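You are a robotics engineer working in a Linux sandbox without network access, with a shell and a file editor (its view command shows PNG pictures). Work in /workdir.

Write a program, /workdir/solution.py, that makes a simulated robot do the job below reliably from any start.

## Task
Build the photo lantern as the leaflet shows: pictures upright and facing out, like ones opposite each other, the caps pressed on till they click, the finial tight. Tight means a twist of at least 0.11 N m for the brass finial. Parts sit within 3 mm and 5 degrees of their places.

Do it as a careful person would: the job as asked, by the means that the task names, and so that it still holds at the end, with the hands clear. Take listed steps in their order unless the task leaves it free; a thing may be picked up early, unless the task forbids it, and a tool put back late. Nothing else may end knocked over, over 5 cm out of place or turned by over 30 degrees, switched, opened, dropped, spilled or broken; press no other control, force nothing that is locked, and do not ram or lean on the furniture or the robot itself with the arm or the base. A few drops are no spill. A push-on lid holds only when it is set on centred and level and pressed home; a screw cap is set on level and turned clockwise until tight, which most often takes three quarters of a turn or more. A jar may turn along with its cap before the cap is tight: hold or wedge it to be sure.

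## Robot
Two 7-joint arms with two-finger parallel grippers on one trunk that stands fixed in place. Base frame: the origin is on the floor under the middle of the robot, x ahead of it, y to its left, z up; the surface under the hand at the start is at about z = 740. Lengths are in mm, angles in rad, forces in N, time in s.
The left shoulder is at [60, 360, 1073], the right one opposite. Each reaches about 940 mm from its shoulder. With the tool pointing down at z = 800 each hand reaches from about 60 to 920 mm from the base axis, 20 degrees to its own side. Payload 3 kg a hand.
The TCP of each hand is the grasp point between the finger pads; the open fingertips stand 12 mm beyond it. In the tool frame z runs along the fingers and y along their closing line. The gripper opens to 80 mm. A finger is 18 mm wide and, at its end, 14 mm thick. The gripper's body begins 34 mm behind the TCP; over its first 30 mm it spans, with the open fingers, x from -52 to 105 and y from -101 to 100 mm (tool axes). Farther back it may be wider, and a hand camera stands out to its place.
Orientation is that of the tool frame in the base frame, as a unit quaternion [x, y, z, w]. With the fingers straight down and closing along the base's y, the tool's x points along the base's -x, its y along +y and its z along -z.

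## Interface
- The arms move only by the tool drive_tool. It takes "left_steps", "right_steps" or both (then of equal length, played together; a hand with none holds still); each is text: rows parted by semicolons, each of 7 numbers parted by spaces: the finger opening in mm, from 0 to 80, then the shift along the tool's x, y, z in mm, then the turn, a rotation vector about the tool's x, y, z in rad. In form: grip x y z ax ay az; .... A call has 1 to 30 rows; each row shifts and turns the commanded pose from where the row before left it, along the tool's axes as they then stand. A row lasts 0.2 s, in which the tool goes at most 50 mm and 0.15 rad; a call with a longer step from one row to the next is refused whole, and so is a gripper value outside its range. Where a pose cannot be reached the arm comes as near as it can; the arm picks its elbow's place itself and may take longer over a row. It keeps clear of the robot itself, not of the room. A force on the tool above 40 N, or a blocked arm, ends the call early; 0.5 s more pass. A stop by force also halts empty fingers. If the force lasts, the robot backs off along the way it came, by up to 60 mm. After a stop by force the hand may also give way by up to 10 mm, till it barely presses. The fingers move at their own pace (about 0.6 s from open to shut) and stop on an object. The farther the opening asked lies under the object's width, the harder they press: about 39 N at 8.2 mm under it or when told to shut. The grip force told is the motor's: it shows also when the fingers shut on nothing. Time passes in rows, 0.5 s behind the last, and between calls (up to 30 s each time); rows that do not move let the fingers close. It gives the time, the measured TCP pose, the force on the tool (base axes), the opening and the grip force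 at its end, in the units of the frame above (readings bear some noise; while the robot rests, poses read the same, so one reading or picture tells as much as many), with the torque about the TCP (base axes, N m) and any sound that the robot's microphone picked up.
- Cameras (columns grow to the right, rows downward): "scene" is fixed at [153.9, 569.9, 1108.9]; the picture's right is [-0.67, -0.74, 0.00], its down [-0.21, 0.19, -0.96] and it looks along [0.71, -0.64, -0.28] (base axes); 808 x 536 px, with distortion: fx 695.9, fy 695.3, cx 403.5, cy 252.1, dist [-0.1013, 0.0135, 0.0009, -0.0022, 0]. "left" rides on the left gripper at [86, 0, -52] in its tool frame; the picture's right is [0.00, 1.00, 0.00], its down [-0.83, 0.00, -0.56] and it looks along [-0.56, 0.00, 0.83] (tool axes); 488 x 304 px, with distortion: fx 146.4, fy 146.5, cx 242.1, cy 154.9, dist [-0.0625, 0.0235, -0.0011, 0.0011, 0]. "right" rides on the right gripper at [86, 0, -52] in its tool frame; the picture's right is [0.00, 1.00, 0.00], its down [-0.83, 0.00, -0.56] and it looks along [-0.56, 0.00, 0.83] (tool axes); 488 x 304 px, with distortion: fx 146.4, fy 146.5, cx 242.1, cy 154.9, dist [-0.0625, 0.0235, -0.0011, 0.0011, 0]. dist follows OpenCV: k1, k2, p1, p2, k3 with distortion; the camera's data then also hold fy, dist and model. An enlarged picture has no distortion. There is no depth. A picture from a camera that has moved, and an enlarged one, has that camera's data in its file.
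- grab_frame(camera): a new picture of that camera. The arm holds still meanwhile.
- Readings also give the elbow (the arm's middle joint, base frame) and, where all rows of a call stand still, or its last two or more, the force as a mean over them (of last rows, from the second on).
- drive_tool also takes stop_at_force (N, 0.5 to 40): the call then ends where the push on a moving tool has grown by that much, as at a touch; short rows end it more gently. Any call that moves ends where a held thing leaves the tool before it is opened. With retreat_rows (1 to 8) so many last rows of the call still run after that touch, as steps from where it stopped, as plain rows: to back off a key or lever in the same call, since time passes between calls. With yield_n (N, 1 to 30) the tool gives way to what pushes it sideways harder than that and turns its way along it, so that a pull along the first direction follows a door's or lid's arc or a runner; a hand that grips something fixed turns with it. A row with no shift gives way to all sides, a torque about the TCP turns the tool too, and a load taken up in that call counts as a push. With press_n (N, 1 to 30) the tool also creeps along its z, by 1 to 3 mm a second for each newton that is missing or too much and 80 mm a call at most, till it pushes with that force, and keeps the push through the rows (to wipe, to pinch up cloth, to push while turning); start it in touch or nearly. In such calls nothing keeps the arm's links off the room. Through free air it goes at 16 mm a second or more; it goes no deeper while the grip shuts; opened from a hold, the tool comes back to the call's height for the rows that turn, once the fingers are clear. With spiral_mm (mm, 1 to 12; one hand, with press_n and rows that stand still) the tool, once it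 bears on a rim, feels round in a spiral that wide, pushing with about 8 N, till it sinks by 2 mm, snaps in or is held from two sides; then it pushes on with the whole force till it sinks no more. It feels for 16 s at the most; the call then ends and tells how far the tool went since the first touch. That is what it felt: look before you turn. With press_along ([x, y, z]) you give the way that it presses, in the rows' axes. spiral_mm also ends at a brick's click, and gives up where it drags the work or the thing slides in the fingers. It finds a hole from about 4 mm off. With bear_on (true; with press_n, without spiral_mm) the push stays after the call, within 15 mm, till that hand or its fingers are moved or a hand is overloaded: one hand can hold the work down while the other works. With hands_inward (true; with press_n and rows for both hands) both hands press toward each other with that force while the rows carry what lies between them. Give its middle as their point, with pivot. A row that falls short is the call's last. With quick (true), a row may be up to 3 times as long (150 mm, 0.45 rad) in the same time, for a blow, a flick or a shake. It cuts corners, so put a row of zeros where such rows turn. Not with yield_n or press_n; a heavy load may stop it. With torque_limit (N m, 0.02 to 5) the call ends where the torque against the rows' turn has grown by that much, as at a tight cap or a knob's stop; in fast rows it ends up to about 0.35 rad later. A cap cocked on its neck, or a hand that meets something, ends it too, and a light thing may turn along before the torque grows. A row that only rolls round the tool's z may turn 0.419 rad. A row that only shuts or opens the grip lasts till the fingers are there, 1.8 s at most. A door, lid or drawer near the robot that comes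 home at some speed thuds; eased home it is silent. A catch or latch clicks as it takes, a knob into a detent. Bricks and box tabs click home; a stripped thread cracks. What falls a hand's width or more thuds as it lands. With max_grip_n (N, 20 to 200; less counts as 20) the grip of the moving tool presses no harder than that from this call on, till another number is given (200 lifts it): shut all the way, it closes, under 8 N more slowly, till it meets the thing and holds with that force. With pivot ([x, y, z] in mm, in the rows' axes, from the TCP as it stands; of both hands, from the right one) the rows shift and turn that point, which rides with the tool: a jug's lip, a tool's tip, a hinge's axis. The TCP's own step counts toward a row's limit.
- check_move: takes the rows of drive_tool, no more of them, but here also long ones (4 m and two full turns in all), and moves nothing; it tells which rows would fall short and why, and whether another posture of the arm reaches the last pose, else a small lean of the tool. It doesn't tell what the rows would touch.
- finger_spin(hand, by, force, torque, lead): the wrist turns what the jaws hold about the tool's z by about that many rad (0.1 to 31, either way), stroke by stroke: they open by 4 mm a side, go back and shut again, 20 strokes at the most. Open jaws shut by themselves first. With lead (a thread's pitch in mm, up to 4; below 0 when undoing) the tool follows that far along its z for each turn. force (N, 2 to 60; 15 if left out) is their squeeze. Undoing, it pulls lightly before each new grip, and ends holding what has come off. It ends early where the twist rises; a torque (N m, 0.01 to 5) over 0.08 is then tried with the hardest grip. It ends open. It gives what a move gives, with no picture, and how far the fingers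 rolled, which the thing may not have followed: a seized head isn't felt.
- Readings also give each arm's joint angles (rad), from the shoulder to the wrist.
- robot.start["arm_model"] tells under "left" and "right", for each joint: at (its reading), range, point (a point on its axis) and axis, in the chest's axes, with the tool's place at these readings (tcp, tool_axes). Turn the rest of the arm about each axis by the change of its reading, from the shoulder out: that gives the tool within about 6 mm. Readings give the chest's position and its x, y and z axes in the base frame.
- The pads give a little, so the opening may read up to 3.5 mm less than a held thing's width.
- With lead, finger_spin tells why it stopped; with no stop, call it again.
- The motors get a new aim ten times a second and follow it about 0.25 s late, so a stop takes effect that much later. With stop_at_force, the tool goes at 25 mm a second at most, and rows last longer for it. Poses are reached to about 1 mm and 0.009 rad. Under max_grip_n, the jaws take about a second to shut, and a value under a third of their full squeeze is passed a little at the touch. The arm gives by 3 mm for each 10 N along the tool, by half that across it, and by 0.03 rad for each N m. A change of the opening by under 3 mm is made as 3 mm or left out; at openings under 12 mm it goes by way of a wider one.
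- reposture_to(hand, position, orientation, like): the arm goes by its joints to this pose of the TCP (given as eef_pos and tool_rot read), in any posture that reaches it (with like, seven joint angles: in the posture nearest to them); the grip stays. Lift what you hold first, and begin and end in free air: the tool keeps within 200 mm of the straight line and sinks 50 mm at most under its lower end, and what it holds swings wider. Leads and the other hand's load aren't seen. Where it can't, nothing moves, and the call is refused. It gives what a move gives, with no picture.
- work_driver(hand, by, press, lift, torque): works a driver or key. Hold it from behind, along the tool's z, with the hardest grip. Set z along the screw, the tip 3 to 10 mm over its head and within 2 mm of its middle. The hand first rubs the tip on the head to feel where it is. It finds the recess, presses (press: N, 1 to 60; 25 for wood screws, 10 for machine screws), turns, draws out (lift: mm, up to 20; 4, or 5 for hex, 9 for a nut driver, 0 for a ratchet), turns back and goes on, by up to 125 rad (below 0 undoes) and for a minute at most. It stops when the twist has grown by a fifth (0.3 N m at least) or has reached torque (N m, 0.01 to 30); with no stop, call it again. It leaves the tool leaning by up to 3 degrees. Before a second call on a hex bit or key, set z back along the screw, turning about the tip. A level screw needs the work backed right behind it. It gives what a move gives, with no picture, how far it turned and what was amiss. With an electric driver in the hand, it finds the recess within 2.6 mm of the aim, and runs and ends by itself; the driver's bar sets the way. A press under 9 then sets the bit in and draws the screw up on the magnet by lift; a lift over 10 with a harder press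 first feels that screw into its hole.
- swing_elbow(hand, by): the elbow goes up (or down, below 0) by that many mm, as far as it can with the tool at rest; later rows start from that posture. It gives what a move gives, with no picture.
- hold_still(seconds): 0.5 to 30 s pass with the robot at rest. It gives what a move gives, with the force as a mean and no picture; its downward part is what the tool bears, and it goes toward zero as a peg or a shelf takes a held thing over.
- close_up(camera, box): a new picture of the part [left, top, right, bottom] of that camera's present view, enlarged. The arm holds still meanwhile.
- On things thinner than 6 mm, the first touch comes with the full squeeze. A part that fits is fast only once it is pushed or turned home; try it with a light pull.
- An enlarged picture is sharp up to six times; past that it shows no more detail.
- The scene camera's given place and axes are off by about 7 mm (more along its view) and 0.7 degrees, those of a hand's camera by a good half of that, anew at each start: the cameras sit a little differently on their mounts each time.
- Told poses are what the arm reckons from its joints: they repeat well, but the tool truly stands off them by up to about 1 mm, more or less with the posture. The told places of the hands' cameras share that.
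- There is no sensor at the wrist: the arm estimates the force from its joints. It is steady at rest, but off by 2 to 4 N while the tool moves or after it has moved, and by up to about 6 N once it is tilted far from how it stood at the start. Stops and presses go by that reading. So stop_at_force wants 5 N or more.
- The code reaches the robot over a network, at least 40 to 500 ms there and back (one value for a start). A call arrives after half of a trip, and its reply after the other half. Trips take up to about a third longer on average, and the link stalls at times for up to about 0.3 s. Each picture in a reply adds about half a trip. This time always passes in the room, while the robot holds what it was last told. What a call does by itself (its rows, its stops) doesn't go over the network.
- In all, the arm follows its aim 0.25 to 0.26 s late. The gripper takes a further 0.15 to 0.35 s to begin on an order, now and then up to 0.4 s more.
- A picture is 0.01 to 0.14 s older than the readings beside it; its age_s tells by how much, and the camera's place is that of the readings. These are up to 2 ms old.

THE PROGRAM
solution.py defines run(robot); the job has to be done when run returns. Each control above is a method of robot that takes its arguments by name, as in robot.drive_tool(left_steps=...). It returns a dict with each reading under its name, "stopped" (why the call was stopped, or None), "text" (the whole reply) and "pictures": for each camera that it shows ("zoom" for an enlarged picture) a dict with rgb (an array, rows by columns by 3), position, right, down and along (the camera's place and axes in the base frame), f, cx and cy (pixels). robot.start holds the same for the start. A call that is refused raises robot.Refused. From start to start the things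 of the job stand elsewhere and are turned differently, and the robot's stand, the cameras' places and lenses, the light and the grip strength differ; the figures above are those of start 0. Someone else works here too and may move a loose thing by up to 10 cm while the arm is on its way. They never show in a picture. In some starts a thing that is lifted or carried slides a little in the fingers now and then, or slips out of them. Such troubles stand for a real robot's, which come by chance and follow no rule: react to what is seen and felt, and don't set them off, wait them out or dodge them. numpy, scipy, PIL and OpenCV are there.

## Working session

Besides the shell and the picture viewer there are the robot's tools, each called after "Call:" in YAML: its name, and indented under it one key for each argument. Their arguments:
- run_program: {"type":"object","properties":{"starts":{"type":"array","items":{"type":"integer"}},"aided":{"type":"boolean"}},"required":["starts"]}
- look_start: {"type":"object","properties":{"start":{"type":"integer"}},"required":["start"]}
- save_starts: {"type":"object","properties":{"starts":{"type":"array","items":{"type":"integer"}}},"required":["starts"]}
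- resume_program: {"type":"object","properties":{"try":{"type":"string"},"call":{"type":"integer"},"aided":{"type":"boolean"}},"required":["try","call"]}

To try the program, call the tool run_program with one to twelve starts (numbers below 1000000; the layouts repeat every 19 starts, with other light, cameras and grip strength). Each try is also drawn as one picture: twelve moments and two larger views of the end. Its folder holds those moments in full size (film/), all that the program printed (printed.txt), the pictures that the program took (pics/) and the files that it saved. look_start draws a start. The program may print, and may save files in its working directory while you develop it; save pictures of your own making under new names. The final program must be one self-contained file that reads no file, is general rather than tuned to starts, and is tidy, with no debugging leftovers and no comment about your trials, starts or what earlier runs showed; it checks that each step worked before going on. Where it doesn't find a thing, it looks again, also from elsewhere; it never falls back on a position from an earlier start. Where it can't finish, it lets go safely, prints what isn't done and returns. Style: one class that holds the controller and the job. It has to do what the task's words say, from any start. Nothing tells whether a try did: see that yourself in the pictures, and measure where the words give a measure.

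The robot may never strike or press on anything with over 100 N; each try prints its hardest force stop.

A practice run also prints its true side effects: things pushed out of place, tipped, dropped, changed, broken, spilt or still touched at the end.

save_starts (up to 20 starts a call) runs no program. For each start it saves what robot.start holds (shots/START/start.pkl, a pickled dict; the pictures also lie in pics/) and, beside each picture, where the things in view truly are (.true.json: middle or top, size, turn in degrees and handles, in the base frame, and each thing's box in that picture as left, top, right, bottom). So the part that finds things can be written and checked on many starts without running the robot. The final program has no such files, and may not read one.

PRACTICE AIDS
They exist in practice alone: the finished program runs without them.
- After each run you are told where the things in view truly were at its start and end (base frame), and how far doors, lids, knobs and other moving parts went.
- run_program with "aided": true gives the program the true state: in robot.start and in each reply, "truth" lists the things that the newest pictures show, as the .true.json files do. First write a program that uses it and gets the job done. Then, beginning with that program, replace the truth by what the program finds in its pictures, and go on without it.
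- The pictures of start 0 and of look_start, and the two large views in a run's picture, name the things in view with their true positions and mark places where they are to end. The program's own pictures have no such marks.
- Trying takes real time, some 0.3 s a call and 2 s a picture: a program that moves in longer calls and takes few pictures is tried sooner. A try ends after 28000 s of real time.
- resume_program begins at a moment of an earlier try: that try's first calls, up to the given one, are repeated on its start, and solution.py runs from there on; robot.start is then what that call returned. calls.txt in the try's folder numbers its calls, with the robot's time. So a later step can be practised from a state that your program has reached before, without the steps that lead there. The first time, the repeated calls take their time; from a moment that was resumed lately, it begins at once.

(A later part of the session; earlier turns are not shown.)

```bash
cd /workdir/dev; sed -n 420,800p p5_job.py
```

```text
            away = np.abs(place(inv(other.T), thing.T[:3, 3])[:2])
            away = away if KIT[other.kind].folds <= 4 else np.linalg.norm(away)
            if (away < size).all():
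                return True
        return self.behind_leaflet(thing.T)

    def find_base(self):
        """Look for the base where it was, then round about or all over the bench; gives the plans that show it."""
        base = self.base or item("base", np.eye(4))
        known, spent = base.T, [thing for thing in self.loose(*STEPS) if not has_fallen(thing)]
        self.things = [thing for thing in self.things if all(thing is not other for other in spent)]
        for attempt in range(3):
            plans = self.survey(attempt, [])
            views = [view for plan in plans for view in plan.views]
            if self.base:
                near = [T for _, T in propose(plans, "base", 12) if math.dist(T[:2, 3], known[:2, 3]) < 130]
                places = [known] + [upright(*T[:3, 3], yaw_of(known) + yaw * DEG)
                                    for T in near + [known] for yaw in (0, 12, -12, 24, -24, 36, -36, 45)]
            else:
                places = [T for score, T in propose(plans, "base", 4) if score > KIT["base"].score]
            best = (known, 0.5)
            for T in places:
                if best[1] < 0.8 or not self.base:
                    self.shift_thing(base, T)
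                    best = max(best, self.locate(base, views, 8), key=lambda fit: fit[1])
            self.shift_thing(base, best[0])
            if best[1] > 0.5:
                self.things += [] if self.base else [base]
                self.base = base
                return plans
        raise Setback("the base is not to be seen")

    def find_leaflet(self, plans):
        places = [T for _, T in propose(plans, "leaflet", 6) if T[0, 3] > self.base.T[0, 3] + 50]
        if places and not self.all_of("leaflet"):
            self.things.append(item("leaflet", places[0] @ pose(turn=(0, LEAFLET_LEAN, 0))))

    def take_stock(self):
        """Find the base and every part that is still loose."""
        known = [thing for thing in self.loose(*STEPS) if not thing.doubtful and lean_of(thing.T) < 0.06]
        first = not self.all_of(*STEPS)
        plans = self.find_base()
        if self.built():
            masked = self.built() + [hand.load for hand in self.hands if hand.load]
            plans = [colour_plan(plan.views, self.table, masked) for plan in plans]
        for attempt in (1, 2, None) if first else (None,):
            for kind in ("frame", "roof", "tube", "light", "dog", "hills", "post", "finial", "cap"):
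                if self.missing(kind):
                    self.find(kind, plans, self.missing(kind))
            if attempt is None or not any(self.missing(kind) for kind in STEPS):
                break
            plans = self.survey(attempt, [])
        for thing in self.loose(*STEPS):
            thing.doubtful = not first and not any(
                other.kind == thing.kind and np.linalg.norm(other.T[:3, 3] - thing.T[:3, 3]) < 6 for other in known)
        self.note_holders([view for plan in plans for view in plan.views])

    def note_holders(self, views):
        """The rack, the board and the frame's strips lie under their parts, or else where these were."""
        self.underlays = self.underlays or [item("frame", frame.T) for frame in self.loose("frame")]
        panes, posts = self.loose(*PANES), [thing for thing in self.loose("post") if not thing.doubtful]
        if len(posts) == 4 or not self.all_of("board"):
            self.things = [thing for thing in self.things if thing.kind != "board"]
            self.things += [item("board", upright(*post.T[:3, 3], yaw_of(post.T))) for post in posts]
        if len(panes) == 4 or panes and not self.all_of("rack"):
            middle = np.mean([pane.T[:3, 3] for pane in panes], axis=0)
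            self.things = [thing for thing in self.things if thing.kind != "rack"]
            self.things.append(item("rack", upright(*middle, np.median([yaw_of(pane.T) for pane in panes]))))
        for rack in self.all_of("rack"):
            rack.T = self.trace(rack, views)

    def trace(self, rack, views):
        """Where the rack is: near its last place, or else within a hand's width of that; its last place if unseen."""
        T, support = self.locate(rack, views, 12)
        for x, y in itertools.product((0, -60, 60), repeat=2):
            if support > 0.5:
                break
            T = pose((x, y, 0)) @ rack.T
            for reach, turn in ((45, 0.25), (12, 0.12)):
                with supposing([rack], [T]):
                    T, support = self.locate(rack, views, reach, turn)
        return T if support > 0.5 else rack.T

    def examine(self, guess):
        """Look closely from several sides at where a thing is guessed to be, and note what lies there, if anything."""
        kind, at = guess.kind, middle_of(guess)
        hand = self.nearest_hand(at)
        self.park(self.other(hand))
        hand.grip, views = 80.0, []
        sides, margin = ((50, -20, -90, -160), 40) if kind in PANES else ((50, -20, -90), 22)
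        for yaw in math.atan2(*(at - hand.shoulder)[1::-1]) + hand.side * np.array(sides) * DEG:
            spot = place(upright(*at[:2], self.table, yaw), (-30, 0, 160))
            self.travel(hand, self.drawn_in(hand, tool_pose(spot, yaw)))
            views.append(self.snap(hand.name, (*at[:2], self.table + 20), np.ptp(SKINS[kind], axis=0).max() / 2 + margin))
        thing = (self.make_out_pane if kind in PANES else self.make_out)(guess, views)
        if thing and all(math.dist(middle_of(thing), middle_of(other)) > 10 for other in self.all_of(*STEPS)):
            self.things.append(thing)

    def make_out_pane(self, guess, views):
        """Try the guess and the rack's slots; else it may lie any way: search for it by colour. None if none fits."""
        kind, at = guess.kind, middle_of(guess)
        for view in views:
            free = unmasked(view, self.all_of("leaflet", "light", "tube", *PANES))
            maps = colours(view.rgb / self.greys[view.camera])
            view.maps = {name: cv2.GaussianBlur(share * free, (0, 0), 2) for name, share in maps.items()}
        slots = [rack.T @ slot for rack, slot in self.free_slots(guess) if math.dist((rack.T @ slot)[:2, 3], at[:2]) < 50]
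        rough, best = search_pane(kind, views, at, self.table), (None, 0.55)
        for T in [guess.T, *slots[::2], rough, spun(kind, rough, (math.pi / 2, 0, 0))]:
            for reach in (10, 3) if best[1] < 0.75 else ():
                T, support = self.locate(item(kind, T), views, reach, 0.12, min(reach, 6), 0.1, 0.7, unseen=50)
                best = max(best, (T, support), key=lambda found: found[1])
        if best[0] is None:
            return None
        kind, T = tell_pane(item(kind, (self.handled or guess).T), best[0], views)
        return item(kind, self.on_table(kind, T) if place(T, MIDDLES[kind])[2] < self.table + 3 else T)

    def free_slots(self, thing):
        """The rack's slots that no other pane takes up, as (rack, slot)."""
        others = [middle_of(other) for other in self.all_of(*PANES) if other is not thing]
        return [(rack, slot) for rack in self.all_of("rack") for slot in SLOTS
                if all(math.dist(place(rack.T @ slot, MIDDLES["pane"]), at) > 60 for at in others)]

    def make_out(self, guess, views):
        """Try the guess, the ways that a thing rests on the table or a holder, then propped up; None if none fits."""
        def fit(T, reach, rise):
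            return self.locate(item(kind, T), views, reach, 0.2, rise, 0.1, 0.7, unseen=50)

        kind, at = guess.kind, middle_of(guess)
        best = max((None, 0.52), fit(fit(guess.T, 10, 2)[0], 3, 3), key=lambda found: found[1])
        for floors, leans in (((0, 12), RESTS[kind][1]), ((0,), (12, 25, 45, 65, 78))):
            fits = [fit(upright(*at[:2], self.table + floor, yaw * DEG) @ resting(kind, lean), 16, 2)
                    for floor, lean in itertools.product(floors, leans) if best[1] < 0.68
                    for yaw in range(0, 360 if lean % 180 else 90 if KIT[kind].folds <= 4 else 1, 22)]
            for rough in sorted(fits, key=lambda found: -found[1])[:4]:
                closer = fit(rough[0], 8, 8)
                best = max(best, fit(closer[0], 3, 3), closer, rough, key=lambda found: found[1])
        return None if best[0] is None else item(kind, best[0])

    def seek(self, kind):
        """Look closely at a kind's doubtful things, and search the bench for its missing ones."""
        doubtful = [thing for thing in self.loose(kind) if thing.doubtful]
        self.things = [thing for thing in self.things if all(thing is not other for other in doubtful)]
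        for thing in doubtful:
            self.examine(thing)
        tried = []
        for attempt in range(3):
            if not self.missing(kind):
                return
            plans = self.survey(attempt, [thing for thing in self.things if thing.kind not in HOLDERS])
            places = [(score, T @ resting(kind, lean)) for lean in RESTS[kind][1]
                      for score, T in propose(plans, kind, 3, fallen_look(kind, lean))]
            for _, T in sorted(places, key=lambda found: -found[0]):
                guess = item(kind, T)
                fresh = all(math.dist(middle_of(guess)[:2], at) > 16 for at in tried) and not self.behind_leaflet(T)
                if self.missing(kind) and fresh and len(tried) < 2 * attempt + 2:
                    tried.append(middle_of(guess)[:2])
                    self.examine(guess)

    def all_of(self, *kinds):
        return [thing for thing in self.things if thing.kind in kinds]

    def loose(self, *kinds):
        return [thing for thing in self.lying_about() if thing.kind in kinds and thing.seat is None]

    def standing(self, kind):
        return [thing for thing in self.loose(kind) if not has_fallen(thing)]

    def built(self):
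        return [thing for thing in self.things if thing.seat is not None]

    def missing(self, kind):
        return max(KIT[kind].count - len(self.all_of(kind)), 0)

    # ------------------------------------------------------------ learning how the cameras sit

    def calibrate_on_fingers(self, hand):
        sightings = []
        for opening in (40, 80):
            self.set_grip(hand, opening)
            self.call("hold_still", seconds=0.5)
            for side in (1, -1):
                view = self.snap(hand.name, place(self.tool(hand), (0, side * (opening / 2 + 5), 0)), 26)
                sightings.append(sighting(view, finger_marks(view.opening), view.tool, [("mount", view.told, -1)]))
        values = {"mount": np.zeros(6)}
        for s in sightings:
            s.view.T = s.view.told
        vote(sightings, values, "mount", {0: (12.8, 0.8), 1: (12.8, 0.8), 2: (19.5, 1.5)}, 22)
        refine(sightings, values, {"mount": MOUNT_SPREAD}, (2, 1.5, 1, 0.6))
        if self.judge(sightings, values) < 0.7:
            raise Setback(f"the {hand.name} camera does not show the fingers")
        self.mounts[hand.name] = values["mount"]
        return sightings

    def calibrate_on_base(self, hand, sightings):
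        """Views of the base from four sides tell how the camera is turned on its mount."""
        self.park(self.other(hand))
        values, spreads = {"mount": self.mounts[hand.name].copy(), "base": np.zeros(6)}, {"mount": MOUNT_SPREAD}
        spreads["base"] = np.array([3, 3, 3, 0, 0, 0.02])
        sightings, base = list(sightings), self.base.T
        for n, (x, y, yaw, tilt) in enumerate([(-100, 0, 0, 28), (-70, -20, 50, 10), (-40, 30, 0, 0), (-30, 70, -85, 5)]):
            at = base[:3, 3] + (x, y * hand.side, 225)
            self.travel(hand, self.drawn_in(hand, tool_pose(at, yaw * hand.side * DEG, tilt * DEG)))
            views = [self.snap_thing(hand.name, self.base, 4), self.snap(hand.name, base[:3, 3] + 64 * UP, 45)]
            T, support = self.locate(self.base, views, 6, 0.04)
            if support < 0.75 or gap(T, base)[0] > (4 if n else 9):
                raise Setback("the base has moved")
            base = self.base.T = T if n == 0 else base
            values[n], spreads[n] = np.zeros(6), POSE_SPREAD
            for view in views:
                view.T = view.told
                moves = [("base", base, 1), (n, pose(view.tool[:3, 3]), -1), ("mount", view.told, -1)]
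                sightings.append(sighting(view, SHAPES["base"], base, moves, view.hands))
        refine(sightings, values, spreads, (3, 2, 1.5, 1, 0.8))
        self.judge(sightings[-2:], values)
        self.mounts[hand.name] = values["mount"]
        self.base.T = base @ pose(values["base"][:3], values["base"][3:])
        self.table = self.base.T[2, 3]

    def calibrate_scene(self):
        views = [self.snap_thing("scene", self.base, 30)]
        values = {"mount": np.zeros(6)}
        sightings = [self.sight(view, self.base, [("mount", view.told, -1)]) for view in views]
        vote(sightings, values, "mount", {0: (32, 0.8), 1: (32, 0.8)}, 45)
        refine(sightings, values, {"mount": SCENE_SPREAD}, (4, 3, 2, 1.5, 1, 0.7))
        self.mounts["scene"] = values["mount"]
        self.scene_helps = self.judge(sightings, values) > 0.55

    def get_ready(self):
        """Calibrate what cameras still need it, then find the kit."""
        fresh = [hand for hand in self.hands if not hand.calibrated]
        for hand in fresh:
            self.travel(hand, tool_pose((620, 190 * hand.side, self.table + 290), tilt=12 * DEG))
        fingers = {hand.name: self.calibrate_on_fingers(hand) for hand in fresh}
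        if fresh:
            self.find_leaflet(self.find_base())
        for hand in fresh[::-1]:
            self.calibrate_on_base(hand, fingers[hand.name])
            hand.calibrated = True
        self.take_stock()
        if not self.scene_helps and not self.built():
            self.park(self.hands[0])
            self.calibrate_scene()

    # ------------------------------------------------------------ choosing a hand and a grip

    @staticmethod
    def nearness(T, opening, things):
        """How near the hand comes to these things on its way straight down to T."""
        back = inv(T)
        points = [place(back @ thing.T, SKINS[thing.kind]) for thing in things
                  if np.linalg.norm(thing.T[:3, 3] - T[:3, 3]) < (700 if thing.kind == "leaflet" else 330)]
        points = np.vstack(points + [np.zeros((0, 3))])
        x, y, z = points.T
        near = (np.abs(x - 28) < 100 + 130 * abs(T[2, 0])) & (np.abs(y) < 122) & (z < 32)
        return box_distance(hand_boxes(opening), points[near], -T[2, :3])

    def wrist_room(self, hand, T, things):
        """How near the wrist comes to these things, the table and the wall on the right."""
        balls = self.wrist(hand, T)
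        room = min(balls[:, 2].min() - self.table, balls[:, 1].min() - WALL + 10)
        for thing in things if balls[:, 2].min() < self.table + 260 else ():
            room = min(room, cdist(balls, place(thing.T, SKINS[thing.kind][::3])).min() - 12)
        return room - WRIST_RADIUS

    def clearance(self, hand, T, opening, things):
        """How near hand and wrist come to these things, the table, the wall and what lies at the bench's left end."""
        x, y, z = place(T, hand_corners(opening)).T
        left_end = np.maximum(max(WORK_Y[1], T[1, 3] + 30) - y, z - self.table - 90)
        room = min(z.min() - self.table + 2, y.min() - WORK_Y[0], left_end.min(), self.wrist_room(hand, T, things))
        return min(room, self.nearness(T, opening, things)) if room > 0 else room

    def strain(self, hand, T, rise):
        """How awkward a tool pose is for the arm, with the way straight up from it; infinite out of reach."""
        stretch = max(self.stretch(hand, raised(T, h)) for h in (0, rise))
        twist = abs(self.twist(hand, T)[1]) / DEG
        if stretch > FULL_STRETCH or twist > 152 or T[2, 2] > -0.45:
            return math.inf
        bend = self.bend(hand, T) / DEG
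        cost = (max(stretch - 685, 0) / 14) ** 2 + (max(twist - 90, 0) / 45) ** 2 + (max(bend - 12, 0) / 8) ** 2
        return cost + (stretch + twist) / 400 if bend < 30 else math.inf

    def easiest_of(self, hand, ways, opening, things, rise):
        """The least awkward of some (cost, tool pose) that keeps clear of things, as (effort, tool pose)."""
        best = (math.inf, None)
        for cost, tool in sorted(((cost + self.strain(hand, tool, rise), tool) for cost, tool in ways),
                                 key=lambda way: way[0]):
            if cost >= best[0]:
                break
            room = self.clearance(hand, tool, opening, things)
            cost += max(9 - room, 0) ** 2 / 16 if room > 1 else math.inf
            cost += 8 * sum((np.abs(tool - T) < (0.13, 0.13, 0.13, 8)).all() for T in self.failed)
            if cost < best[0]:
                best = (cost, tool)
        return best

    def easiest(self, hand, thing, T, grip, rise, leans=(0,)):
        """The least awkward of the like ways to put the tool to a thing at T."""
        kit = KIT[thing.kind]
        things = [other for other in self.things
                  if other is not thing and not (thing is self.base and other.seat is not None)]
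        ways = [(abs(lean) * 0.6, T @ pose(turn=(0, 0, 2 * math.pi * k / kit.folds)) @ grip @ pose(turn=(lean * DEG, 0, 0)))
                for lean, k in itertools.product(leans, range(kit.folds))]
        return self.easiest_of(hand, ways, kit.width + kit.spare, things, rise)

    def plan(self, things, goals, spots=None):
        """For each goal and thing, the best free hand and grip to take the thing and put it there."""
        kit = KIT[things[0].kind]
        spots = spots or kit.spots
        leans = range(-18, 19) if things[0].kind in PANES else (0,)
        plans = [[Record(cost=math.inf) for _ in things] for _ in goals]
        for tilt in sorted(range(-kit.tilt, kit.tilt + 1, 5), key=abs):
            for hand, yaw, spot in itertools.product(self.hands, kit.yaws, spots):
                cost = (tilt / 20) ** 2 + (0.5 if spot != spots[0] else 0)
                grip = raised(tool_pose(spot, yaw * DEG, tilt * DEG), kit.height + finger_depth(tilt) - FINGER_TIP)
                taking = functools.cache(lambda i: self.easiest(hand, things[i], things[i].T, grip, 30, leans))
                for goal, row in zip(goals, plans):
                    if hand.load or cost + 3 >= max(plan.cost for plan in row):
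                        continue
                    effort, put = self.easiest(hand, things[0], goal, grip, kit.entry + 10)
                    for i, thing in enumerate(things):
                        if cost + effort + 1.5 < row[i].cost and cost + effort + taking(i)[0] < row[i].cost:
                            row[i] = make_plan(cost + effort + taking(i)[0], hand, thing, taking(i)[1], put, grip)
        return plans

    def handle(self, thing, goal, spots=None):
        plan = self.plan([thing], [goal], spots)[0][0]
        if plan.cost == math.inf:
            raise Setback(f"no grip reaches the {thing.kind}")
        return plan

    def free_seats(self, kind):
        """The sets of seats that the loose things of a kind may still go to."""
        built = self.built()
        if kind not in PANES:
            return [[seat for seat in KIT[kind].seats
                     if not any(thing.kind == kind and gap(thing.seat, seat)[0] < 1 for thing in built)]]
        sets = []
        for pair in (SIDES[0::2], SIDES[1::2]):
            there = {i: thing.kind for thing in built if thing.kind in PANES
                     for i, seat in enumerate(pair) if gap(thing.seat, seat)[0] < 1}
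            if set(there.values()) <= {kind} and len(there) == sum(thing.kind == kind for thing in built):
                sets.append([seat for i, seat in enumerate(pair) if i not in there])
        return sets

    def share_out(self, kind, seats):
        """Plans that pair the loose things of a kind with these seats: as many as can be, at the least effort."""
        loose = self.standing(kind)
        if not loose:
            raise Setback(f"no standing {kind} is to be seen")
        plans = self.plan(loose, [self.base.T @ seat for seat in seats])
        for seat, row in zip(seats, plans):
            for plan in row:
                plan.host, plan.seat, plan.cost = self.base, seat, min(plan.cost, OUT_OF_REACH)
        return [plans[i][k] for i, k in zip(*linear_sum_assignment([[plan.cost for plan in row] for row in plans]))]

    def allot(self, kind):
        """The least effort to build in what is loose of a kind, with the plans for that."""
        options = []
        for n, seats in enumerate(self.free_seats(kind)):
            plans = self.share_out(kind, seats)
            later = []
            if kind == "dog" and len(seats) == 2 and self.standing("hills"):
                later = self.share_out("hills", SIDES[1 - n::2])
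            options.append((sum(plan.cost for plan in plans + later) + 6 * n, plans + later))
        return min(options, key=lambda option: option[0])

    def choose(self, kind):
        """The plan for the next standing thing of a kind, if there is one: the far seats come first."""
        if not self.standing(kind):
            return None
        effort, plans = self.allot(kind)
        if max(plan.cost for plan in plans) > AWKWARD and self.draw_in(kind, effort):
            effort, plans = self.allot(kind)
        plans = [plan for plan in plans if plan.cost < OUT_OF_REACH and plan.thing.kind == kind]
        return max(plans, key=lambda plan: (self.base.T @ plan.seat)[0, 3], default=None)

    # ------------------------------------------------------------ taking a part

    def follow(self, plan, views, reach):
        """Look at the thing that is to be taken; gives the tool pose that takes it."""
        thing, before = plan.thing, plan.thing.T @ plan.take
```

```bash
cd /workdir/dev; sed -n 800,1150p p5_job.py
```

```text
        thing, before = plan.thing, plan.thing.T @ plan.take
        views.append(self.snap_thing(plan.hand.name, thing, reach + 4))
        T, support = self.locate(thing, views, reach, 0.015 * reach, slack=0.7, blind=None)
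        if support is None:
            return before
        if support < 0.6:
            T, support = max((T, support), self.locate(thing, views, 2, 0.03, slack=0.7), key=lambda fit: fit[1])
        if support < 0.5:
            thing.doubtful = True
            raise Setback(f"the {thing.kind} is not where it was")
        if thing.kind in PANES and not plan.edgewise:
            top = place(T, (0, 0, KIT[thing.kind].height))
            T = upright(*top[:2], T[2, 3], yaw_of(T))
        self.shift_thing(thing, T)
        return T @ plan.take

    def reach_for(self, plan):
        """Put the open fingers round a thing, looking at it on the way."""
        hand, thing = plan.hand, plan.thing
        self.park(self.other(hand))
        self.handled, hand.grip = thing, plan.opening
        goal, views = thing.T @ plan.take, []
        if thing.kind in PANES and not plan.edgewise:
            self.travel(hand, pose(-80 * thing.T[:3, 0]) @ goal)
            goal = self.follow(plan, views, 8)
        self.travel(hand, goal)
        goal = self.follow(plan, views, 4 if views else 8)
        over = place(thing.T, SKINS[thing.kind])[:, 2].max() - goal[2, 3] + 22
        stopped = self.go(hand, [raised(goal, max(over, 12))], 30)
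        if not stopped:
            goal = self.follow(plan, views, 4)
            stopped = self.straddle(plan, goal) if plan.edgewise else self.go(hand, [goal], 12, stop_at_force=9)
        if stopped or gap(self.tool(hand), goal)[0] > (7 if plan.edgewise else 4):
            raise Setback(f"the hand does not get down to the {thing.kind}")

    def straddle(self, plan, goal):
        """A pane is nearly as wide as the open fingers: one goes down and nudges it along while the other follows.

        Tells whether they were stopped short.
        """
        hand, T, across = plan.hand, plan.thing.T, goal[:3, 1]
        for nudge in self.free_shifts([plan.thing], 5, math.atan2(across[1], across[0]) / DEG + np.array([0, 180])):
            across = -np.sign(nudge @ across) * across
        normal = -np.sign(T[:3, 0] @ goal[:3, 2]) * T[:3, 0]
        hinge = goal[:3, 3] + 40 * across - normal * (normal @ (goal - T)[:3, 3])
        stages = ((3, -6, 0.06), (3, 1.7, 0.06), (-1.2, 1.7, 0.06), (-3.2, 1.7, 0), (-3.6, 6, 0))
        path = [pose(hinge + aside * across - depth * normal, roll * np.cross(normal, across)) @ pose(-hinge) @ goal
                for aside, depth, roll in stages]
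        for leg, step, force in ((path[:1], 12, 9), (path[1:4], 1.0, 13), (path[4:], 1.2, 7)):
            if self.go(hand, leg, step, stop_at_force=force):
                break
        depth = normal @ (goal - self.tool(hand))[:3, 3]
        plan.hold = pose(depth * normal @ goal[:3, :3]) @ inv(plan.grip)
        return depth < 0.6 or gap(self.tool(hand), goal)[1] > 0.035

    def grasp(self, plan):
        """Close the fingers on a thing; a grip that fails is shunned in later plans."""
        self.failed.append(plan.thing.T @ plan.take)
        self.reach_for(plan)
        self.set_grip(plan.hand, 0)
        if not self.grips(plan):
            plan.thing.doubtful = True
            raise Setback(f"the fingers missed the {plan.thing.kind}")
        self.failed.pop()

    def take(self, plan):
        hand = plan.hand
        self.grasp(plan)
        hand.load, hand.hold, hand.plan = plan.thing, plan.hold, plan
        if self.go(hand, [raised(hand.aim, 20)], 5):
            raise Setback(f"the {plan.thing.kind} does not come up")

    def let_go(self, plan):
        hand = plan.hand
        hand.load = None
        self.set_grip(hand, KIT[plan.thing.kind].width + 10 if plan.host is self.base else plan.opening)
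        self.go(hand, [raised(hand.aim, 30)], 15)

    # ------------------------------------------------------------ drawing near what is out of reach

    def footprint(self, things):
        points = np.vstack([place(thing.T, SKINS[thing.kind]) for thing in things])
        return points[points[:, 2] < self.table + 30, :2]

    def free_shifts(self, movers, distance, headings):
        """The shifts of this length that keep some things on the table and no nearer than 6 mm or now to others."""
        own = self.footprint(movers)
        shifts = [distance * np.array([math.cos(a * DEG), math.sin(a * DEG), 0]) for a in headings]
        shifts = [shift for shift in shifts if shift[0] > -1 or np.percentile(own[:, 0], 20) + shift[0] > TABLE_EDGE + 10]
        for other in self.lying_about() + self.underlays:
            if all(other is not mover for mover in movers):
                tree = KDTree(self.footprint([other]))
                paths = [own + np.linspace(0, 1, 11)[:, None, None] * shift[:2] for shift in shifts]
                touches = [np.isfinite(tree.query(path, distance_upper_bound=6)[0]).sum(axis=1) for path in paths]
                shifts = [shift for shift, touch in zip(shifts, touches) if touch.max() <= 1.15 * touch[0]]
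        return shifts

    def lantern(self):
        """The base and what is built on it, beginning with what it is pulled by: a fast cap, or else the base."""
        return sorted([self.base] + self.built(), key=lambda thing: not (thing.kind == "cap" and thing.fast))

    def drag(self, movers, shift):
        """Pull things along the bench by the first of them; the base is held by its foremost rod."""
        thing = movers[0]
        over = (FRAME_TOP - POST_TOP) * any(mover.kind == "frame" for mover in movers)
        rod = [(*max(CORNERS, key=lambda at: thing.T[:3, :2] @ at @ shift), over)]
        plan = self.handle(thing, pose(shift) @ thing.T, rod if thing is self.base else None)
        self.grasp(plan)
        self.go(plan.hand, [pose(shift) @ plan.hand.aim], 4, stop_at_force=25)
        self.let_go(plan)
        for mover in movers:
            mover.T = pose(shift) @ mover.T
        self.take_stock()

    def draw_in(self, kind, effort):
        """Pull a kind's holder or else the base a little nearer, if that eases the reach; tells whether it did."""
        groups = {}
        shoulder = self.nearest_hand(middle_of(self.standing(kind)[0])).shoulder
        for holder, kinds in HOLDERS.items():
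            if kind in kinds and holder not in self.drawn:
                held = [thing for kind in kinds for thing in self.standing(kind)]
                hardest = max(held, key=lambda thing: math.dist(thing.T[:3, 3], shoulder))
                groups[holder] = sorted(held, key=lambda thing: gap(thing.T, hardest.T)[0] or math.inf)
                groups[holder] += self.all_of(holder)
        if effort > OUT_OF_REACH - 1:
            groups["base"] = self.lantern()
        best = (effort - 4, None, None)
        for distance in (22, 40, 70, 105):
            for name, movers in groups.items():
                if distance <= 40 or name == "base" and best[0] > OUT_OF_REACH - 9:
                    for shift in self.free_shifts(movers, distance, range(120, 241, 30)):
                        with supposing(movers, [pose(shift) @ mover.T for mover in movers]):
                            cost = self.allot(kind)[0] + 0.1 * distance + 3 * (name == "base")
                        best = min(best, (cost, name, shift), key=lambda option: option[0])
        _, name, shift = best
        if name:
            self.drag(groups[name], shift)
            self.drawn.add(name)
        return bool(name)

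    # ------------------------------------------------------------ setting up what has fallen over

    def room_round(self, spots, thing):
        """How much room a thing would have round it at these places; low neighbours matter less."""
        room = np.full(len(spots), 120.0)
        for other in self.things + self.underlays:
            if other is not thing:
                points = place(other.T, SKINS[other.kind])
                away = KDTree(points[:, :2]).query(spots)[0]
                spare = np.maximum(away - np.linalg.norm(np.ptp(SKINS[thing.kind], axis=0)) / 2, 0)
                room = np.minimum(room, away + 2 * spare * (points[:, 2].max() < self.table + 40))
        return room

    def free_spots(self, hand, thing):
        """Three places on the table, handy for this arm, with most room round them."""
        spots = np.array([(x, y * hand.side) for x in range(620, 741, 20) for y in range(-140, 361, 20)], float)
        room = self.room_round(spots, thing)
        merit = room - 0.08 * np.linalg.norm(spots - (660, 220 * hand.side), axis=1)
        merit[room < max(45, np.linalg.norm(np.ptp(SKINS[thing.kind], axis=0)) / 2)] = -np.inf
        best = []
        while len(best) < 3 and merit.max() > -np.inf:
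            best.append(spots[merit.argmax()])
            merit[np.linalg.norm(spots - best[-1], axis=1) < 60] = -np.inf
        return best

    @staticmethod
    def over_floor(at, floor, yaw, tilt):
        """The tool at a place, or as much over it as the fingers need; yaw and tilt in degrees."""
        return tool_pose((*at[:2], max(at[2], floor + finger_depth(tilt) + 1.5)), yaw * DEG, tilt * DEG)

    def ways_to_set_up(self, thing):
        """Ways to take a fallen thing and to tilt the tool afterwards, as (cost, tool pose, opening, later tilts).

        Taken across its axis, it is turned toward upright: so far that it drops on its foot, or else onto
        its side. Where it lies too close to something for that, it is taken askew or short, and only moved.
        """
        kit, points, tilts = KIT[thing.kind], SKINS[thing.kind], range(-60, 61, 5)
        floor = place(thing.T, points)[:, 2].min()
        ends = [thing.T] + [thing.T @ pose(2 * MIDDLES[thing.kind], (math.pi, 0, 0))] * (thing.kind in TWO_ENDED)
        for T, skew, tilt in itertools.product(ends, range(0, 360, 15), tilts):
            lean, yaw = lean_of(T) / DEG, heading_of(T) / DEG + skew
            if has_fallen(thing) and (skew % 180 == 0 or lean > 170):
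                left = {last: abs(lean + (last - tilt) * (1 if skew == 180 else -1)) for last in tilts}
                later = {last: left[last] / 4 if left[last] <= kit.topple else 25 + abs(left[last] - 90) / 2
                         for last in tilts}
                take = self.over_floor(place(T, (0, 0, kit.waist)), floor, yaw, tilt)
                for narrow in (0, 7):
                    yield (tilt / 40) ** 2 + narrow / 2, take, min(80.0, np.ptp(points[:, 1]) + kit.spare - narrow), later
            if T is thing.T and tilt % 10 == 0 and (abs(wrap(skew, 180)) <= kit.skew or not has_fallen(thing)):
                take = self.over_floor(place(T, (0, 0, points[:, 2].mean())), floor, yaw, tilt)
                x, y, z = place(inv(take) @ T, points).T
                y, z = y[np.abs(x) < 10], z[np.abs(x) < 10]
                for short, spare in ((0, 12), (0, 6), (5, 6), (10, 6)):
                    reached = y[z + short < FINGER_TIP - 2]
                    if np.ptp(y) + spare <= 80 and len(reached) and np.ptp(reached) > 0.97 * np.ptp(y):
                        cost = (tilt / 40) ** 2 + 44 + abs(wrap(skew, 90)) / 5 + short - spare / 3
                        yield cost, take @ pose((0, (y.min() + y.max()) / 2, -short)), np.ptp(y) + spare, {tilt: 0}

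    def plan_setting_up(self, thing):
        """The best plan to take a thing to a free spot; if it is to lie there, it points the way that suits the arm."""
        others = [other for other in self.things if other is not thing]
        ways, best = sorted(self.ways_to_set_up(thing), key=lambda way: way[0]), Record(cost=math.inf)
        for hand in self.hands:
            spots = self.free_spots(hand, thing)

            @functools.cache
            def putting(height, tilt, opening, yaws):
                puts = [(n + (tilt / 40) ** 2, self.over_floor((*spot, self.table + height), self.table, yaw, tilt))
                        for n, spot in enumerate(spots) for yaw in yaws]
                return self.easiest_of(hand, puts, opening, others, 30)

            for cost, take, opening, later in ways:
                if cost + 3 >= best.cost:
                    break
                cost = self.easiest_of(hand, [(cost, take)], opening, self.things, 30)[0]
                grip = inv(thing.T) @ take
                for tilt in sorted(later, key=later.get):
                    if cost + later[tilt] + 1.5 < best.cost:
                        held = tool_pose((0, 0, 0), 0, tilt * DEG) @ inv(grip)
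                        yaws = tuple(yaw for yaw in range(0, 360, 30) if lean_of(held) <= KIT[thing.kind].topple * DEG
                                     or abs(wrap(yaw + heading_of(held) / DEG - 120 * hand.side, 360)) < 65)
                        effort, put = putting(round(-place(held, SKINS[thing.kind])[:, 2].min()), tilt, opening, yaws)
                        if cost + later[tilt] + effort < best.cost:
                            best = make_plan(cost + later[tilt] + effort, hand, thing, take, put, grip)
                            best.origin, best.opening, best.widths = put @ best.hold, opening, (5, opening - 2)
        return best

    def plan_for_pane(self, thing):
        """The best plan to take a fallen pane by its side edges and stand it in the rack.

        Where no grip allows that, it is laid on a free spot so that the next grip will.
        """
        others = [other for other in self.things if other is not thing]
        best, slots = Record(cost=math.inf), self.free_slots(thing)

        def edge_grip(face, end, height, tilt):
            on_face = pose((1.2 * face, 0, height), (0, face * math.pi / 2, 0)) @ upright(0, 0, 0, (face * end > 0) * math.pi)
            return on_face @ tool_pose((0, 0, finger_depth(tilt)), 0, tilt * DEG)

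        @functools.cache
        def lying(face):
            """Handy poses on the table with this face up, and the effort to take it from there."""
            flat = spun(thing.kind, pose(-MIDDLES[thing.kind]), (0, -face * math.pi / 2, 0))
            poses = [upright(*spot, self.table + 1.2, yaw * DEG) @ flat
                     for spot in self.free_spots(self.hands[0], thing) for yaw in range(0, 360, 15)]
            again = [self.easiest_of(self.hands[0], [(30, T @ edge_grip(face, 1, 76, -50))], 84, others, 30)[0] for T in poses]
            return [(cost, T) for cost, T in zip(again, poses) if cost < math.inf]

        shapes = itertools.product(self.hands, (1, -1), (1, -1), (76, 60, 43, 26, 10), range(-50, 26, 5))
        for hand, face, end, height, tilt in shapes:
            grip = edge_grip(face, end, height, tilt)
            cost = (tilt / 40) ** 2 + abs(height - 43) / 40
            cost, take = self.easiest_of(hand, [(cost, thing.T @ grip)], 84, others, 30)
            goals = [(0, rack.T @ slot, rack, slot) for rack, slot in slots if height > 43]
            if cost + 30 < best.cost:
                goals += [(extra, T, None, None) for extra, T in lying(face)]
            for extra, T, host, seat in goals:
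                if cost + extra + 1.5 < best.cost:
                    effort, put = self.easiest_of(hand, [(cost + extra, T @ grip)], 80, others, 30)
                    if effort < best.cost:
                        best = make_plan(effort, hand, thing, take, put, grip)
                        best.host, best.seat, best.entry, best.origin = host, seat, GROOVE, thing.T if host else T
                        best.edgewise, best.opening, best.widths = True, 80.0, (74, 79.4)
        return best

    def plan_move(self, thing):
        return self.plan_for_pane(thing) if thing.kind in PANES else self.plan_setting_up(thing)

    def ways_to_push(self, thing):
        """Ways to push a thing along with the shut fingertips, to most room first, as (hand, tool pose, shift)."""
        @functools.cache
        def starts(x, y):
            """The tool poses just behind the thing for a push along (x, y), as (effort, hand, tool pose)."""
            band = points[np.abs((points - middle) @ (y, -x, 0)) < 10]
            rear = band[np.argmin(band @ (x, y, 0))]
            behind = middle[:2] + ((rear - middle) @ (x, y, 0) - 20) * np.array([x, y])
            floors = [self.table] + [rear[2] - 4, rear[2] - 1] * int(rear[2] > self.table + 12)
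            ways = []
            for floor, yaw, tilt, hand in itertools.product(floors, range(0, 360, 15), range(-50, 51, 10), self.hands):
                tool = tool_pose((*behind, floor), yaw * DEG, tilt * DEG) @ pose((-9 * np.sign(tilt), 0, -FINGER_TIP))
                cost = (floor - self.table) / 3 + (tilt / 40) ** 2
                ways.append((self.easiest_of(hand, [(cost, tool)], 0, self.things, 30)[0], hand, tool))
            return sorted((way for way in ways if way[0] < math.inf), key=lambda way: way[0])

        others = [other for other in self.things if other is not thing]
        points, middle = place(thing.T, SKINS[thing.kind]), middle_of(thing)
        rolls = KIT[thing.kind].folds > 4 and has_fallen(thing)
        headings = (heading_of(thing.T) if has_fallen(thing) else yaw_of(thing.T)) / DEG + np.arange(0, 360, 22.5)
        shifts = [shift for distance in (20, 35, 55, 85, 120) for shift in self.free_shifts([thing], distance, headings)
                  if not rolls or abs(np.cross(shift, thing.T[:3, 2])[2]) < 22]
        ends = middle[:2] + np.reshape(shifts, (-1, 3))[:, :2]
        merits = self.room_round(ends, thing) - np.maximum(np.abs(ends - (660, 0)) - (0, 300), 0).sum(axis=1)
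        for shift in (shifts[k] for k in np.argsort(-merits)):
            for _, hand, tool in starts(*unit(shift)[:2].round(3)):
                path = [pose(s * (shift + 8 * unit(shift))) @ tool for s in (0.25, 0.5, 0.75, 1)]
                if all(self.easiest_of(hand, [(0, T)], 0, others, 30)[0] < math.inf for T in path):
                    yield hand, tool, shift
                    break

    def push(self, thing, hand, tool, shift):
        self.park(self.other(hand))
        self.handled, hand.grip = thing, 0.0
        self.travel(hand, tool)
        self.go(hand, [raised(tool, 25)], 30, stop_at_force=9)
        touched = self.go(hand, [raised(tool, -5)], 2, stop_at_force=7)
        start = raised(hand.aim, 0.7) if touched else tool
        lead = self.nearness(start, 0, [thing]) + 3
        thing.T, thing.doubtful = self.settled(thing, shift), True
        self.go(hand, [start])
        self.go(hand, [pose(shift + lead * unit(shift)) @ start], 4, stop_at_force=15)
        self.go(hand, [pose(-3 * unit(shift)) @ hand.aim, raised(hand.aim, 30)], 10)
        self.take_stock()

    def settled(self, thing, shift):
        """How a thing would lie after a shift: on the bare table, once it is off what props it."""
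        T = pose(shift) @ thing.T
        others = self.footprint([other for other in self.lying_about() if other is not thing])
        if KDTree(others).query(place(T, SKINS[thing.kind])[:, :2])[0].min() < 2:
            return T
        return self.on_table(thing.kind, T)

    def on_table(self, kind, T):
        """The pose, let down on the table; a pane lies flat there."""
        if kind in PANES:
            normal = math.copysign(1, T[2, 0]) * T[:3, 0]
            T = spun(kind, T, unit(np.cross(normal, UP)) @ T[:3, :3] * math.acos(min(normal[2], 1)))
        return raised(T, self.table - place(T, SKINS[kind])[:, 2].min())

    def make_room(self, thing):
        """Push a thing that no grip reaches, or pull the lantern away: so that a grip does, or that it lies flat."""
        def prospect(shift):
            return min(self.plan_move(thing).cost, 80 + middle_of(thing)[2] - self.table) + np.linalg.norm(shift) / 8

        options, movers, away = [], self.lantern(), self.base.T[:3, 3] - middle_of(thing)
        for hand, tool, shift in itertools.islice(self.ways_to_push(thing), 12):
            with supposing([thing], [self.settled(thing, shift)]):
                options.append((prospect(shift), self.push, (thing, hand, tool, shift)))
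        shifts = [shift for distance in (25, 45, 70) for shift in self.free_shifts(movers, distance, range(0, 360, 20))
                  if shift @ unit(away) > 10 and np.linalg.norm(away) < 200]
        for shift in sorted(shifts, key=lambda shift: 0.5 * max(shift[0], 0) - shift @ unit(away))[:6]:
            with supposing(movers, [pose(shift) @ mover.T for mover in movers]):
                options.append((prospect(shift) + 10, self.drag, (movers, shift)))
        if not options:
            raise Setback(f"no grip reaches the {thing.kind}")
        _, remedy, arguments = min(options, key=lambda option: option[0] + 25 * self.remedies.count(option[1]))
        self.remedies.append(remedy)
        remedy(*arguments)

    def set_up(self, thing):
        """Take a thing that has fallen or is hemmed in one move toward standing free, and look at it anew."""
        plan = self.plan_move(thing)
```

```bash
cd /workdir/dev; sed -n 1150,1470p p5_job.py
```

```text
        plan = self.plan_move(thing)
        if plan.cost == math.inf:
            self.make_room(thing)
        else:
            self.take(plan)
            if plan.host:
                self.insert(plan)
                thing.doubtful = True
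                self.let_go(plan)
            else:
                self.set_down(plan)
        self.seek(thing.kind)

    def set_down(self, plan):
        """Set the load down at the plan's origin, by touch."""
        hand = plan.hand
        goal = plan.origin @ plan.take @ inv(plan.grip) @ inv(hand.hold)
        self.travel(hand, goal)
        self.go(hand, [raised(goal, 14)], 20)
        self.go(hand, [raised(goal, -1.5)], 2, stop_at_force=7)
        plan.thing.doubtful = True
        self.let_go(plan)

    # ------------------------------------------------------------ seating a part

    def measure(self, plan, reach, enough):
        """Measure a part and the lantern together; gives how well the pictures bear the part out.

        The part is sought where it should be and, unless the support for that is enough, more widely.
        """
        hand, thing, base = plan.hand, plan.thing, plan.host.T
        if hand.load:
            frame, spans = self.tool(hand), {0: (12, 0.6), 2: (14, 0.7), 4: (0.2, 0.012)}
            tight, wide = np.array([0.7, 0.3, 0.7, 0.004, 0.006, 0.004]), np.array([6, 0.5, 8, 0.01, 0.1, 0.01])
            thing.T = frame @ plan.hold
        else:
            frame, spans = thing.T, {2: (12, 0.7)}
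            tight, wide = np.array([0.7, 0.7, 0.7, 0.004, 0.004, 0.01]), np.array([1, 1, 8, 0.03, 0.03, 0.02])
        views = [self.snap_thing(hand.name, thing, 6), self.snap_thing(hand.name, plan.host, 5)]
        mouth = raised(base @ plan.seat, plan.entry)
        if hand.load and thing.T[2, 3] > mouth[2, 3]:
            foot = SKINS[thing.kind][SKINS[thing.kind][:, 2] < 12]
            views.append(self.snap(hand.name, [place(T, foot) for T in (mouth, thing.T)], 8))
        onlookers = ["scene"] * self.scene_helps + [self.other(hand).name] * (thing.kind in PANES or not self.scene_helps)
        views += [self.snap_thing(camera, seen, 8) for camera in onlookers for seen in (thing, plan.host)]
        hosts = [plan.host] + [other for other in self.all_of("frame", "roof") if other.fast]
        spreads = dict(base=np.array([reach, reach, 0.6, 0.001, 0.001, 0.004 * reach]), part=tight)
        spreads.update({camera: np.array([1.5, 1.5, 1.5, 0.001, 0.001, 0.002]) for camera in onlookers})
        spreads.update({host.kind: np.array([0.5, 0.5, 0.4, 0.002, 0.002, 0.01]) for host in hosts[1:]})
        values = {name: np.zeros(6) for name in spreads}
        of_part, of_base = [], []
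        for view in views:
            drift = [(view.camera, base, 1)] if view.camera in onlookers else []
            of_part.append(self.sight(view, thing, [("part", frame, 1)] + drift))
            for host in hosts:
                own = [] if host is plan.host else [(host.kind, host.T, 1)]
                of_base.append(self.sight(view, host, own + [("base", base, 1)] + drift))
        near = [s for s in of_base if s.view.camera == hand.name]
        if reach > 3:
            vote(near, values, "base", {0: (reach, 0.6), 1: (reach, 0.6), 5: (0.008 * reach, 0.01)}, 2 * reach)
        refine(of_base, values, spreads, (2.5, 1.6))
        refine(of_part + of_base, values, spreads, (2, 1.4, 1, 0.7))
        self.judge(of_part + of_base, values)
        if max(support_of(near), support_of(of_base)) < (0.3 if reach > 3 else 0.18):
            raise Setback(f"the {plan.host.kind} is not where it was")
        support, slid = support_of(of_part, blind=0.5), None
        if support < enough:
            trial = dict(values, part=np.zeros(6))
            vote(of_part, trial, "part", spans, 28)
            refine(of_part + of_base, trial, dict(spreads, part=wide), (2, 1.4, 1, 0.7))
            self.judge(of_part + of_base, trial)
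            if support_of(of_part) > max(support + 0.06, 0.6) and sum(s.count for s in of_part) > 60:
                values, support, slid = trial, support_of(of_part), True
        for host, s in zip(hosts, near):
            self.shift_thing(host, moved(s, values))
        thing.T = moved(of_part[0], values)
        if hand.load:
            hand.hold = inv(frame) @ thing.T
            plan.hold = hand.hold if slid else plan.hold
        return support

    def seated(self, plan, T):
        """The pose of a part in its seat that lies nearest in turn to T."""
        seat = plan.host.T @ plan.seat
        for host in self.built():
            if (plan.thing.kind, host.kind) in (("roof", "frame"), ("finial", "roof")):
                seat = host.T @ inv(host.seat) @ plan.seat
        folds, turn = KIT[plan.thing.kind].folds, yaw_of(inv(seat) @ T)
        return seat @ pose(turn=(0, 0, turn - wrap(turn, 2 * math.pi / folds) * (folds <= 4)))

    def seat_goal(self, plan):
        """The tool pose that has the load in its seat."""
        return self.seated(plan, plan.put @ plan.hand.hold) @ inv(plan.hand.hold)

    def off_seat(self, plan, T):
        """How far a part at T is beside its seat, over it, and turned from it."""
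        seat = self.seated(plan, T)
        away = T[:3, 3] - seat[:3, 3]
        return math.hypot(*away[:2]), float(away[2]), gap(T, seat)[1]

    def line_up(self, plan):
        """Bring the load just over its seat, till the cameras show it in line."""
        hand, thing = plan.hand, plan.thing
        self.travel(hand, raised(self.seat_goal(plan), plan.entry + 6))
        if self.measure(plan, 7, 0.95) < 0.35:
            raise Setback(f"the {thing.kind} is not in the fingers as it should be")
        beside, over, angle = self.off_seat(plan, thing.T)
        if beside > 2 or angle > 0.03 or over > plan.entry + 35:
            self.go(hand, [raised(self.seat_goal(plan), plan.entry + 24)], 25)
        for height in (6, 5, 4, 4):
            if self.go(hand, [raised(self.seat_goal(plan), plan.entry + height)], 20, stop_at_force=9):
                raise Setback(f"the {thing.kind} met something over its seat")
            self.drive(hand, [STILL])
            self.measure(plan, 3, 0.8)
            beside, _, angle = self.off_seat(plan, hand.aim @ hand.hold)
            if beside < 0.45 and angle < 0.008:
                break

    def lower(self, plan, feel):
        """Let the load down into its seat, with feel also feeling round for it; tells whether it is there."""
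        hand, thing, kit = plan.hand, plan.thing, KIT[plan.thing.kind]
        goal = self.seat_goal(plan)
        legs = [(plan.entry + 3, 5)] + [(plan.entry - 6, 1.5), (7, 5)] * (plan.entry > 30) + [(-1.5, 1.5)]
        for force in (7, 10):
            for height, step in legs:
                if hand.aim[2, 3] > goal[2, 3] + height - 2 and self.go(hand, [raised(goal, height)], step,
                                                                        stop_at_force=force):
                    break
            if self.off_seat(plan, thing.T)[1] < kit.rest:
                break
            if feel and force == 7 and self.off_seat(plan, thing.T)[1] > plan.entry - 8:
                self.press(hand, 9, [STILL] * 5, spiral_mm=2.5)
                goal = pose((*(hand.aim - goal)[:2, 3], 0)) @ goal
        felt = self.off_seat(plan, thing.T)[1]
        if felt > kit.rest + 8:
            return False
        self.drive(hand, [STILL])
        self.measure(plan, 2, 0.5 if felt < kit.rest else 0.95)
        beside, over, _ = self.off_seat(plan, thing.T)
        return beside < 3 and over < kit.rest + 1

    def insert(self, plan):
        for attempt in range(3):
            self.line_up(plan)
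            self.heard = ""
            if self.lower(plan, feel=attempt > 0):
                return
        raise Setback(f"the {plan.thing.kind} does not go in")

    def leave_in_seat(self, plan):
        """Take a part to be in its seat till a look tells otherwise."""
        thing = plan.thing
        thing.T = self.seated(plan, plan.put @ plan.hand.hold)
        thing.seat = plan.seat @ pose(turn=(0, 0, yaw_of(inv(self.base.T @ plan.seat) @ thing.T)))

    def confirm(self, plan, reach, proof):
        """How far over its seat a part shows that the hand has left; infinite if askew, None if it isn't there."""
        thing = plan.thing
        thing.T = self.seated(plan, thing.T)
        if self.measure(plan, reach, 0.5) < proof:
            return None
        beside, over, _ = self.off_seat(plan, thing.T)
        if beside > 3 or lean_of(thing.T) > 5 * DEG:
            return math.inf
        if thing.kind not in ("frame", "roof"):
            thing.T = raised(self.seated(plan, thing.T), over)
        return over

    # ------------------------------------------------------------ making fast

    def click_on(self, plan):
        """Press a cap home with the shut fingertips; tells whether it was heard to click."""
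        hand, thing = plan.hand, plan.thing
        if "snap" not in self.heard:
            self.set_grip(hand, 0)
            top = pose(place(thing.T, (0, 0, CAP_TOP)))
            top[:3, :3] = hand.aim[:3, :3]
            top = top @ pose((0, 0, -FINGER_TIP))
            self.go(hand, [raised(top, 6)])
            self.go(hand, [raised(top, -5)], 1.5, stop_at_force=7)
            self.press(hand, 29, [STILL] * 10)
            if "snap" not in self.heard:
                self.go(hand, [raised(hand.aim, -14)], 0.7, stop_at_force=36 - self.read(hand, "wrist_force")[2])
            self.go(hand, [raised(top, 25)], 15)
        return "snap" in self.heard

    def screw_on(self, hand):
        """Spin the finial down till the twist rises, and once more to be sure; tells whether it is tight."""
        tight = False
        for _ in range(8):
            reply = self.call("finger_spin", hand=hand.name, by=1.0 if tight else 20, lead=1.0, force=18, torque=0.18)
            self.forget_aim(hand)
            was_tight, tight = tight, "torque asked for" in str(reply["stopped"])
            if was_tight and tight:
                return True
        return False

    # ------------------------------------------------------------ the steps

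    def put_in(self, plan):
        self.insert(plan)
        plan.hand.load = None
        self.leave_in_seat(plan)
        self.finish(plan)

    def finish(self, plan):
        """With the fingers round a seated part: make it fast, leave it and check it."""
        hand, thing = plan.hand, plan.thing
        tight = thing.kind != "finial" or self.screw_on(hand)
        self.let_go(plan)
        over = self.confirm(plan, 2, 0.3)
        if over is None or over > 3:
            raise Setback(f"the {thing.kind} does not sit in its seat")
        thing.fast = self.click_on(plan) if thing.kind == "cap" else tight
        if not thing.fast:
            raise Setback(f"the {thing.kind} is not fast")

    def revisit(self, thing):
        """Look again at a part that was left in or near its seat, and do what it still needs."""
        plan = self.handle(thing, thing.T)
        plan.host, plan.seat, self.heard = self.base, thing.seat, ""
        self.park(self.other(plan.hand))
        plan.hand.grip = 60.0
        self.travel(plan.hand, thing.T @ plan.take)
        over = self.confirm(plan, 5, 0.3 if thing.kind == "light" else 0.42)
        if over is None:
            thing.seat = None
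            raise Setback(f"the {thing.kind} is not in the lantern")
        if over > max(KIT[thing.kind].rest, 3):
            self.take(plan)
            thing.seat = None
            self.put_in(plan)
        elif thing.kind in ("cap", "finial"):
            self.reach_for(plan)
            self.finish(plan)
        else:
            thing.fast = True

    def advance(self, kind):
        """Get one more part of a kind built in, going on from wherever it was left."""
        for hand in self.hands:
            if hand.load:
                return self.carry_on(hand.plan)
        for thing in self.all_of(kind):
            if thing.seat is not None and not thing.fast:
                return self.revisit(thing)
        self.seek(kind)
        if kind == "frame" and self.standing("finial") and self.allot("finial")[0] >= OUT_OF_REACH:
            self.draw_in("finial", OUT_OF_REACH)
        for _ in range(8):
            plan = self.choose(kind)
            if plan:
                self.take(plan)
                return self.put_in(plan)
            stuck = [thing for thing in self.loose(kind) if has_fallen(thing) or kind not in PANES]
            if not stuck:
                break
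            self.set_up(stuck[0])
        raise Setback(f"no {kind} stands ready to be taken")

    def carry_on(self, plan):
        """Seat a part that is still in the hand, or set it down if the grip no longer suits."""
        hand, thing = plan.hand, plan.thing
        self.park(self.other(hand))
        put = None
        if plan.host is self.base:
            _, put = self.easiest(hand, thing, self.base.T @ plan.seat, inv(hand.hold), KIT[thing.kind].entry + 10)
        if put is None:
            self.set_down(plan)
            raise Setback(f"the {thing.kind} had to be set down")
        plan.put = put
        self.put_in(plan)

    def back_off(self):
        """Take both hands straight up out of whatever went wrong."""
        for hand in self.hands:
            self.forget_aim(hand)
            if not hand.load and self.read(hand, "grip_force") > 5:
                self.set_grip(hand, self.read(hand, "width") + 8)
            top = self.lifted(hand, hand.aim)
            if gap(hand.aim, top)[0] > 1:
                self.go(hand, [raised(hand.aim, min(20, gap(hand.aim, top)[0]))], 5)
                self.go(hand, [top], 20)

    def lacking(self, kind):
        return KIT[kind].count - sum(thing.fast for thing in self.all_of(kind))

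    def build(self):
        """Step by step through the leaflet; after a setback look at the bench anew and go on."""
        ready, setbacks = False, []
        while any(map(self.lacking, STEPS)) and len(setbacks) < 12 and max(map(setbacks.count, setbacks), default=0) < 5:
            try:
                if not ready:
                    self.back_off()
                    self.get_ready()
                self.advance(next(kind for kind in STEPS if self.lacking(kind)))
                ready, setbacks = True, []
            except Setback as setback:
                self.report(f"Setback: {setback}.")
                ready, setbacks = False, setbacks + [str(setback)]
        self.leave()

    def leave(self):
        """Let go safely, take the hands clear and tell what is not done."""
        with contextlib.suppress(Setback):
            self.back_off()
        for hand in self.hands:
            with contextlib.suppress(Setback):
                if hand.load:
                    self.set_down(hand.plan)
                self.park(hand)
        left = [f"{self.lacking(kind)} {kind}" for kind in STEPS if self.lacking(kind)]
        self.report("Not built in: " + ", ".join(left) + "." if left else "The lantern is built.")

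    def report(self, text):
        print(text)


def run(robot):
    LanternBuilder(robot).build()
```

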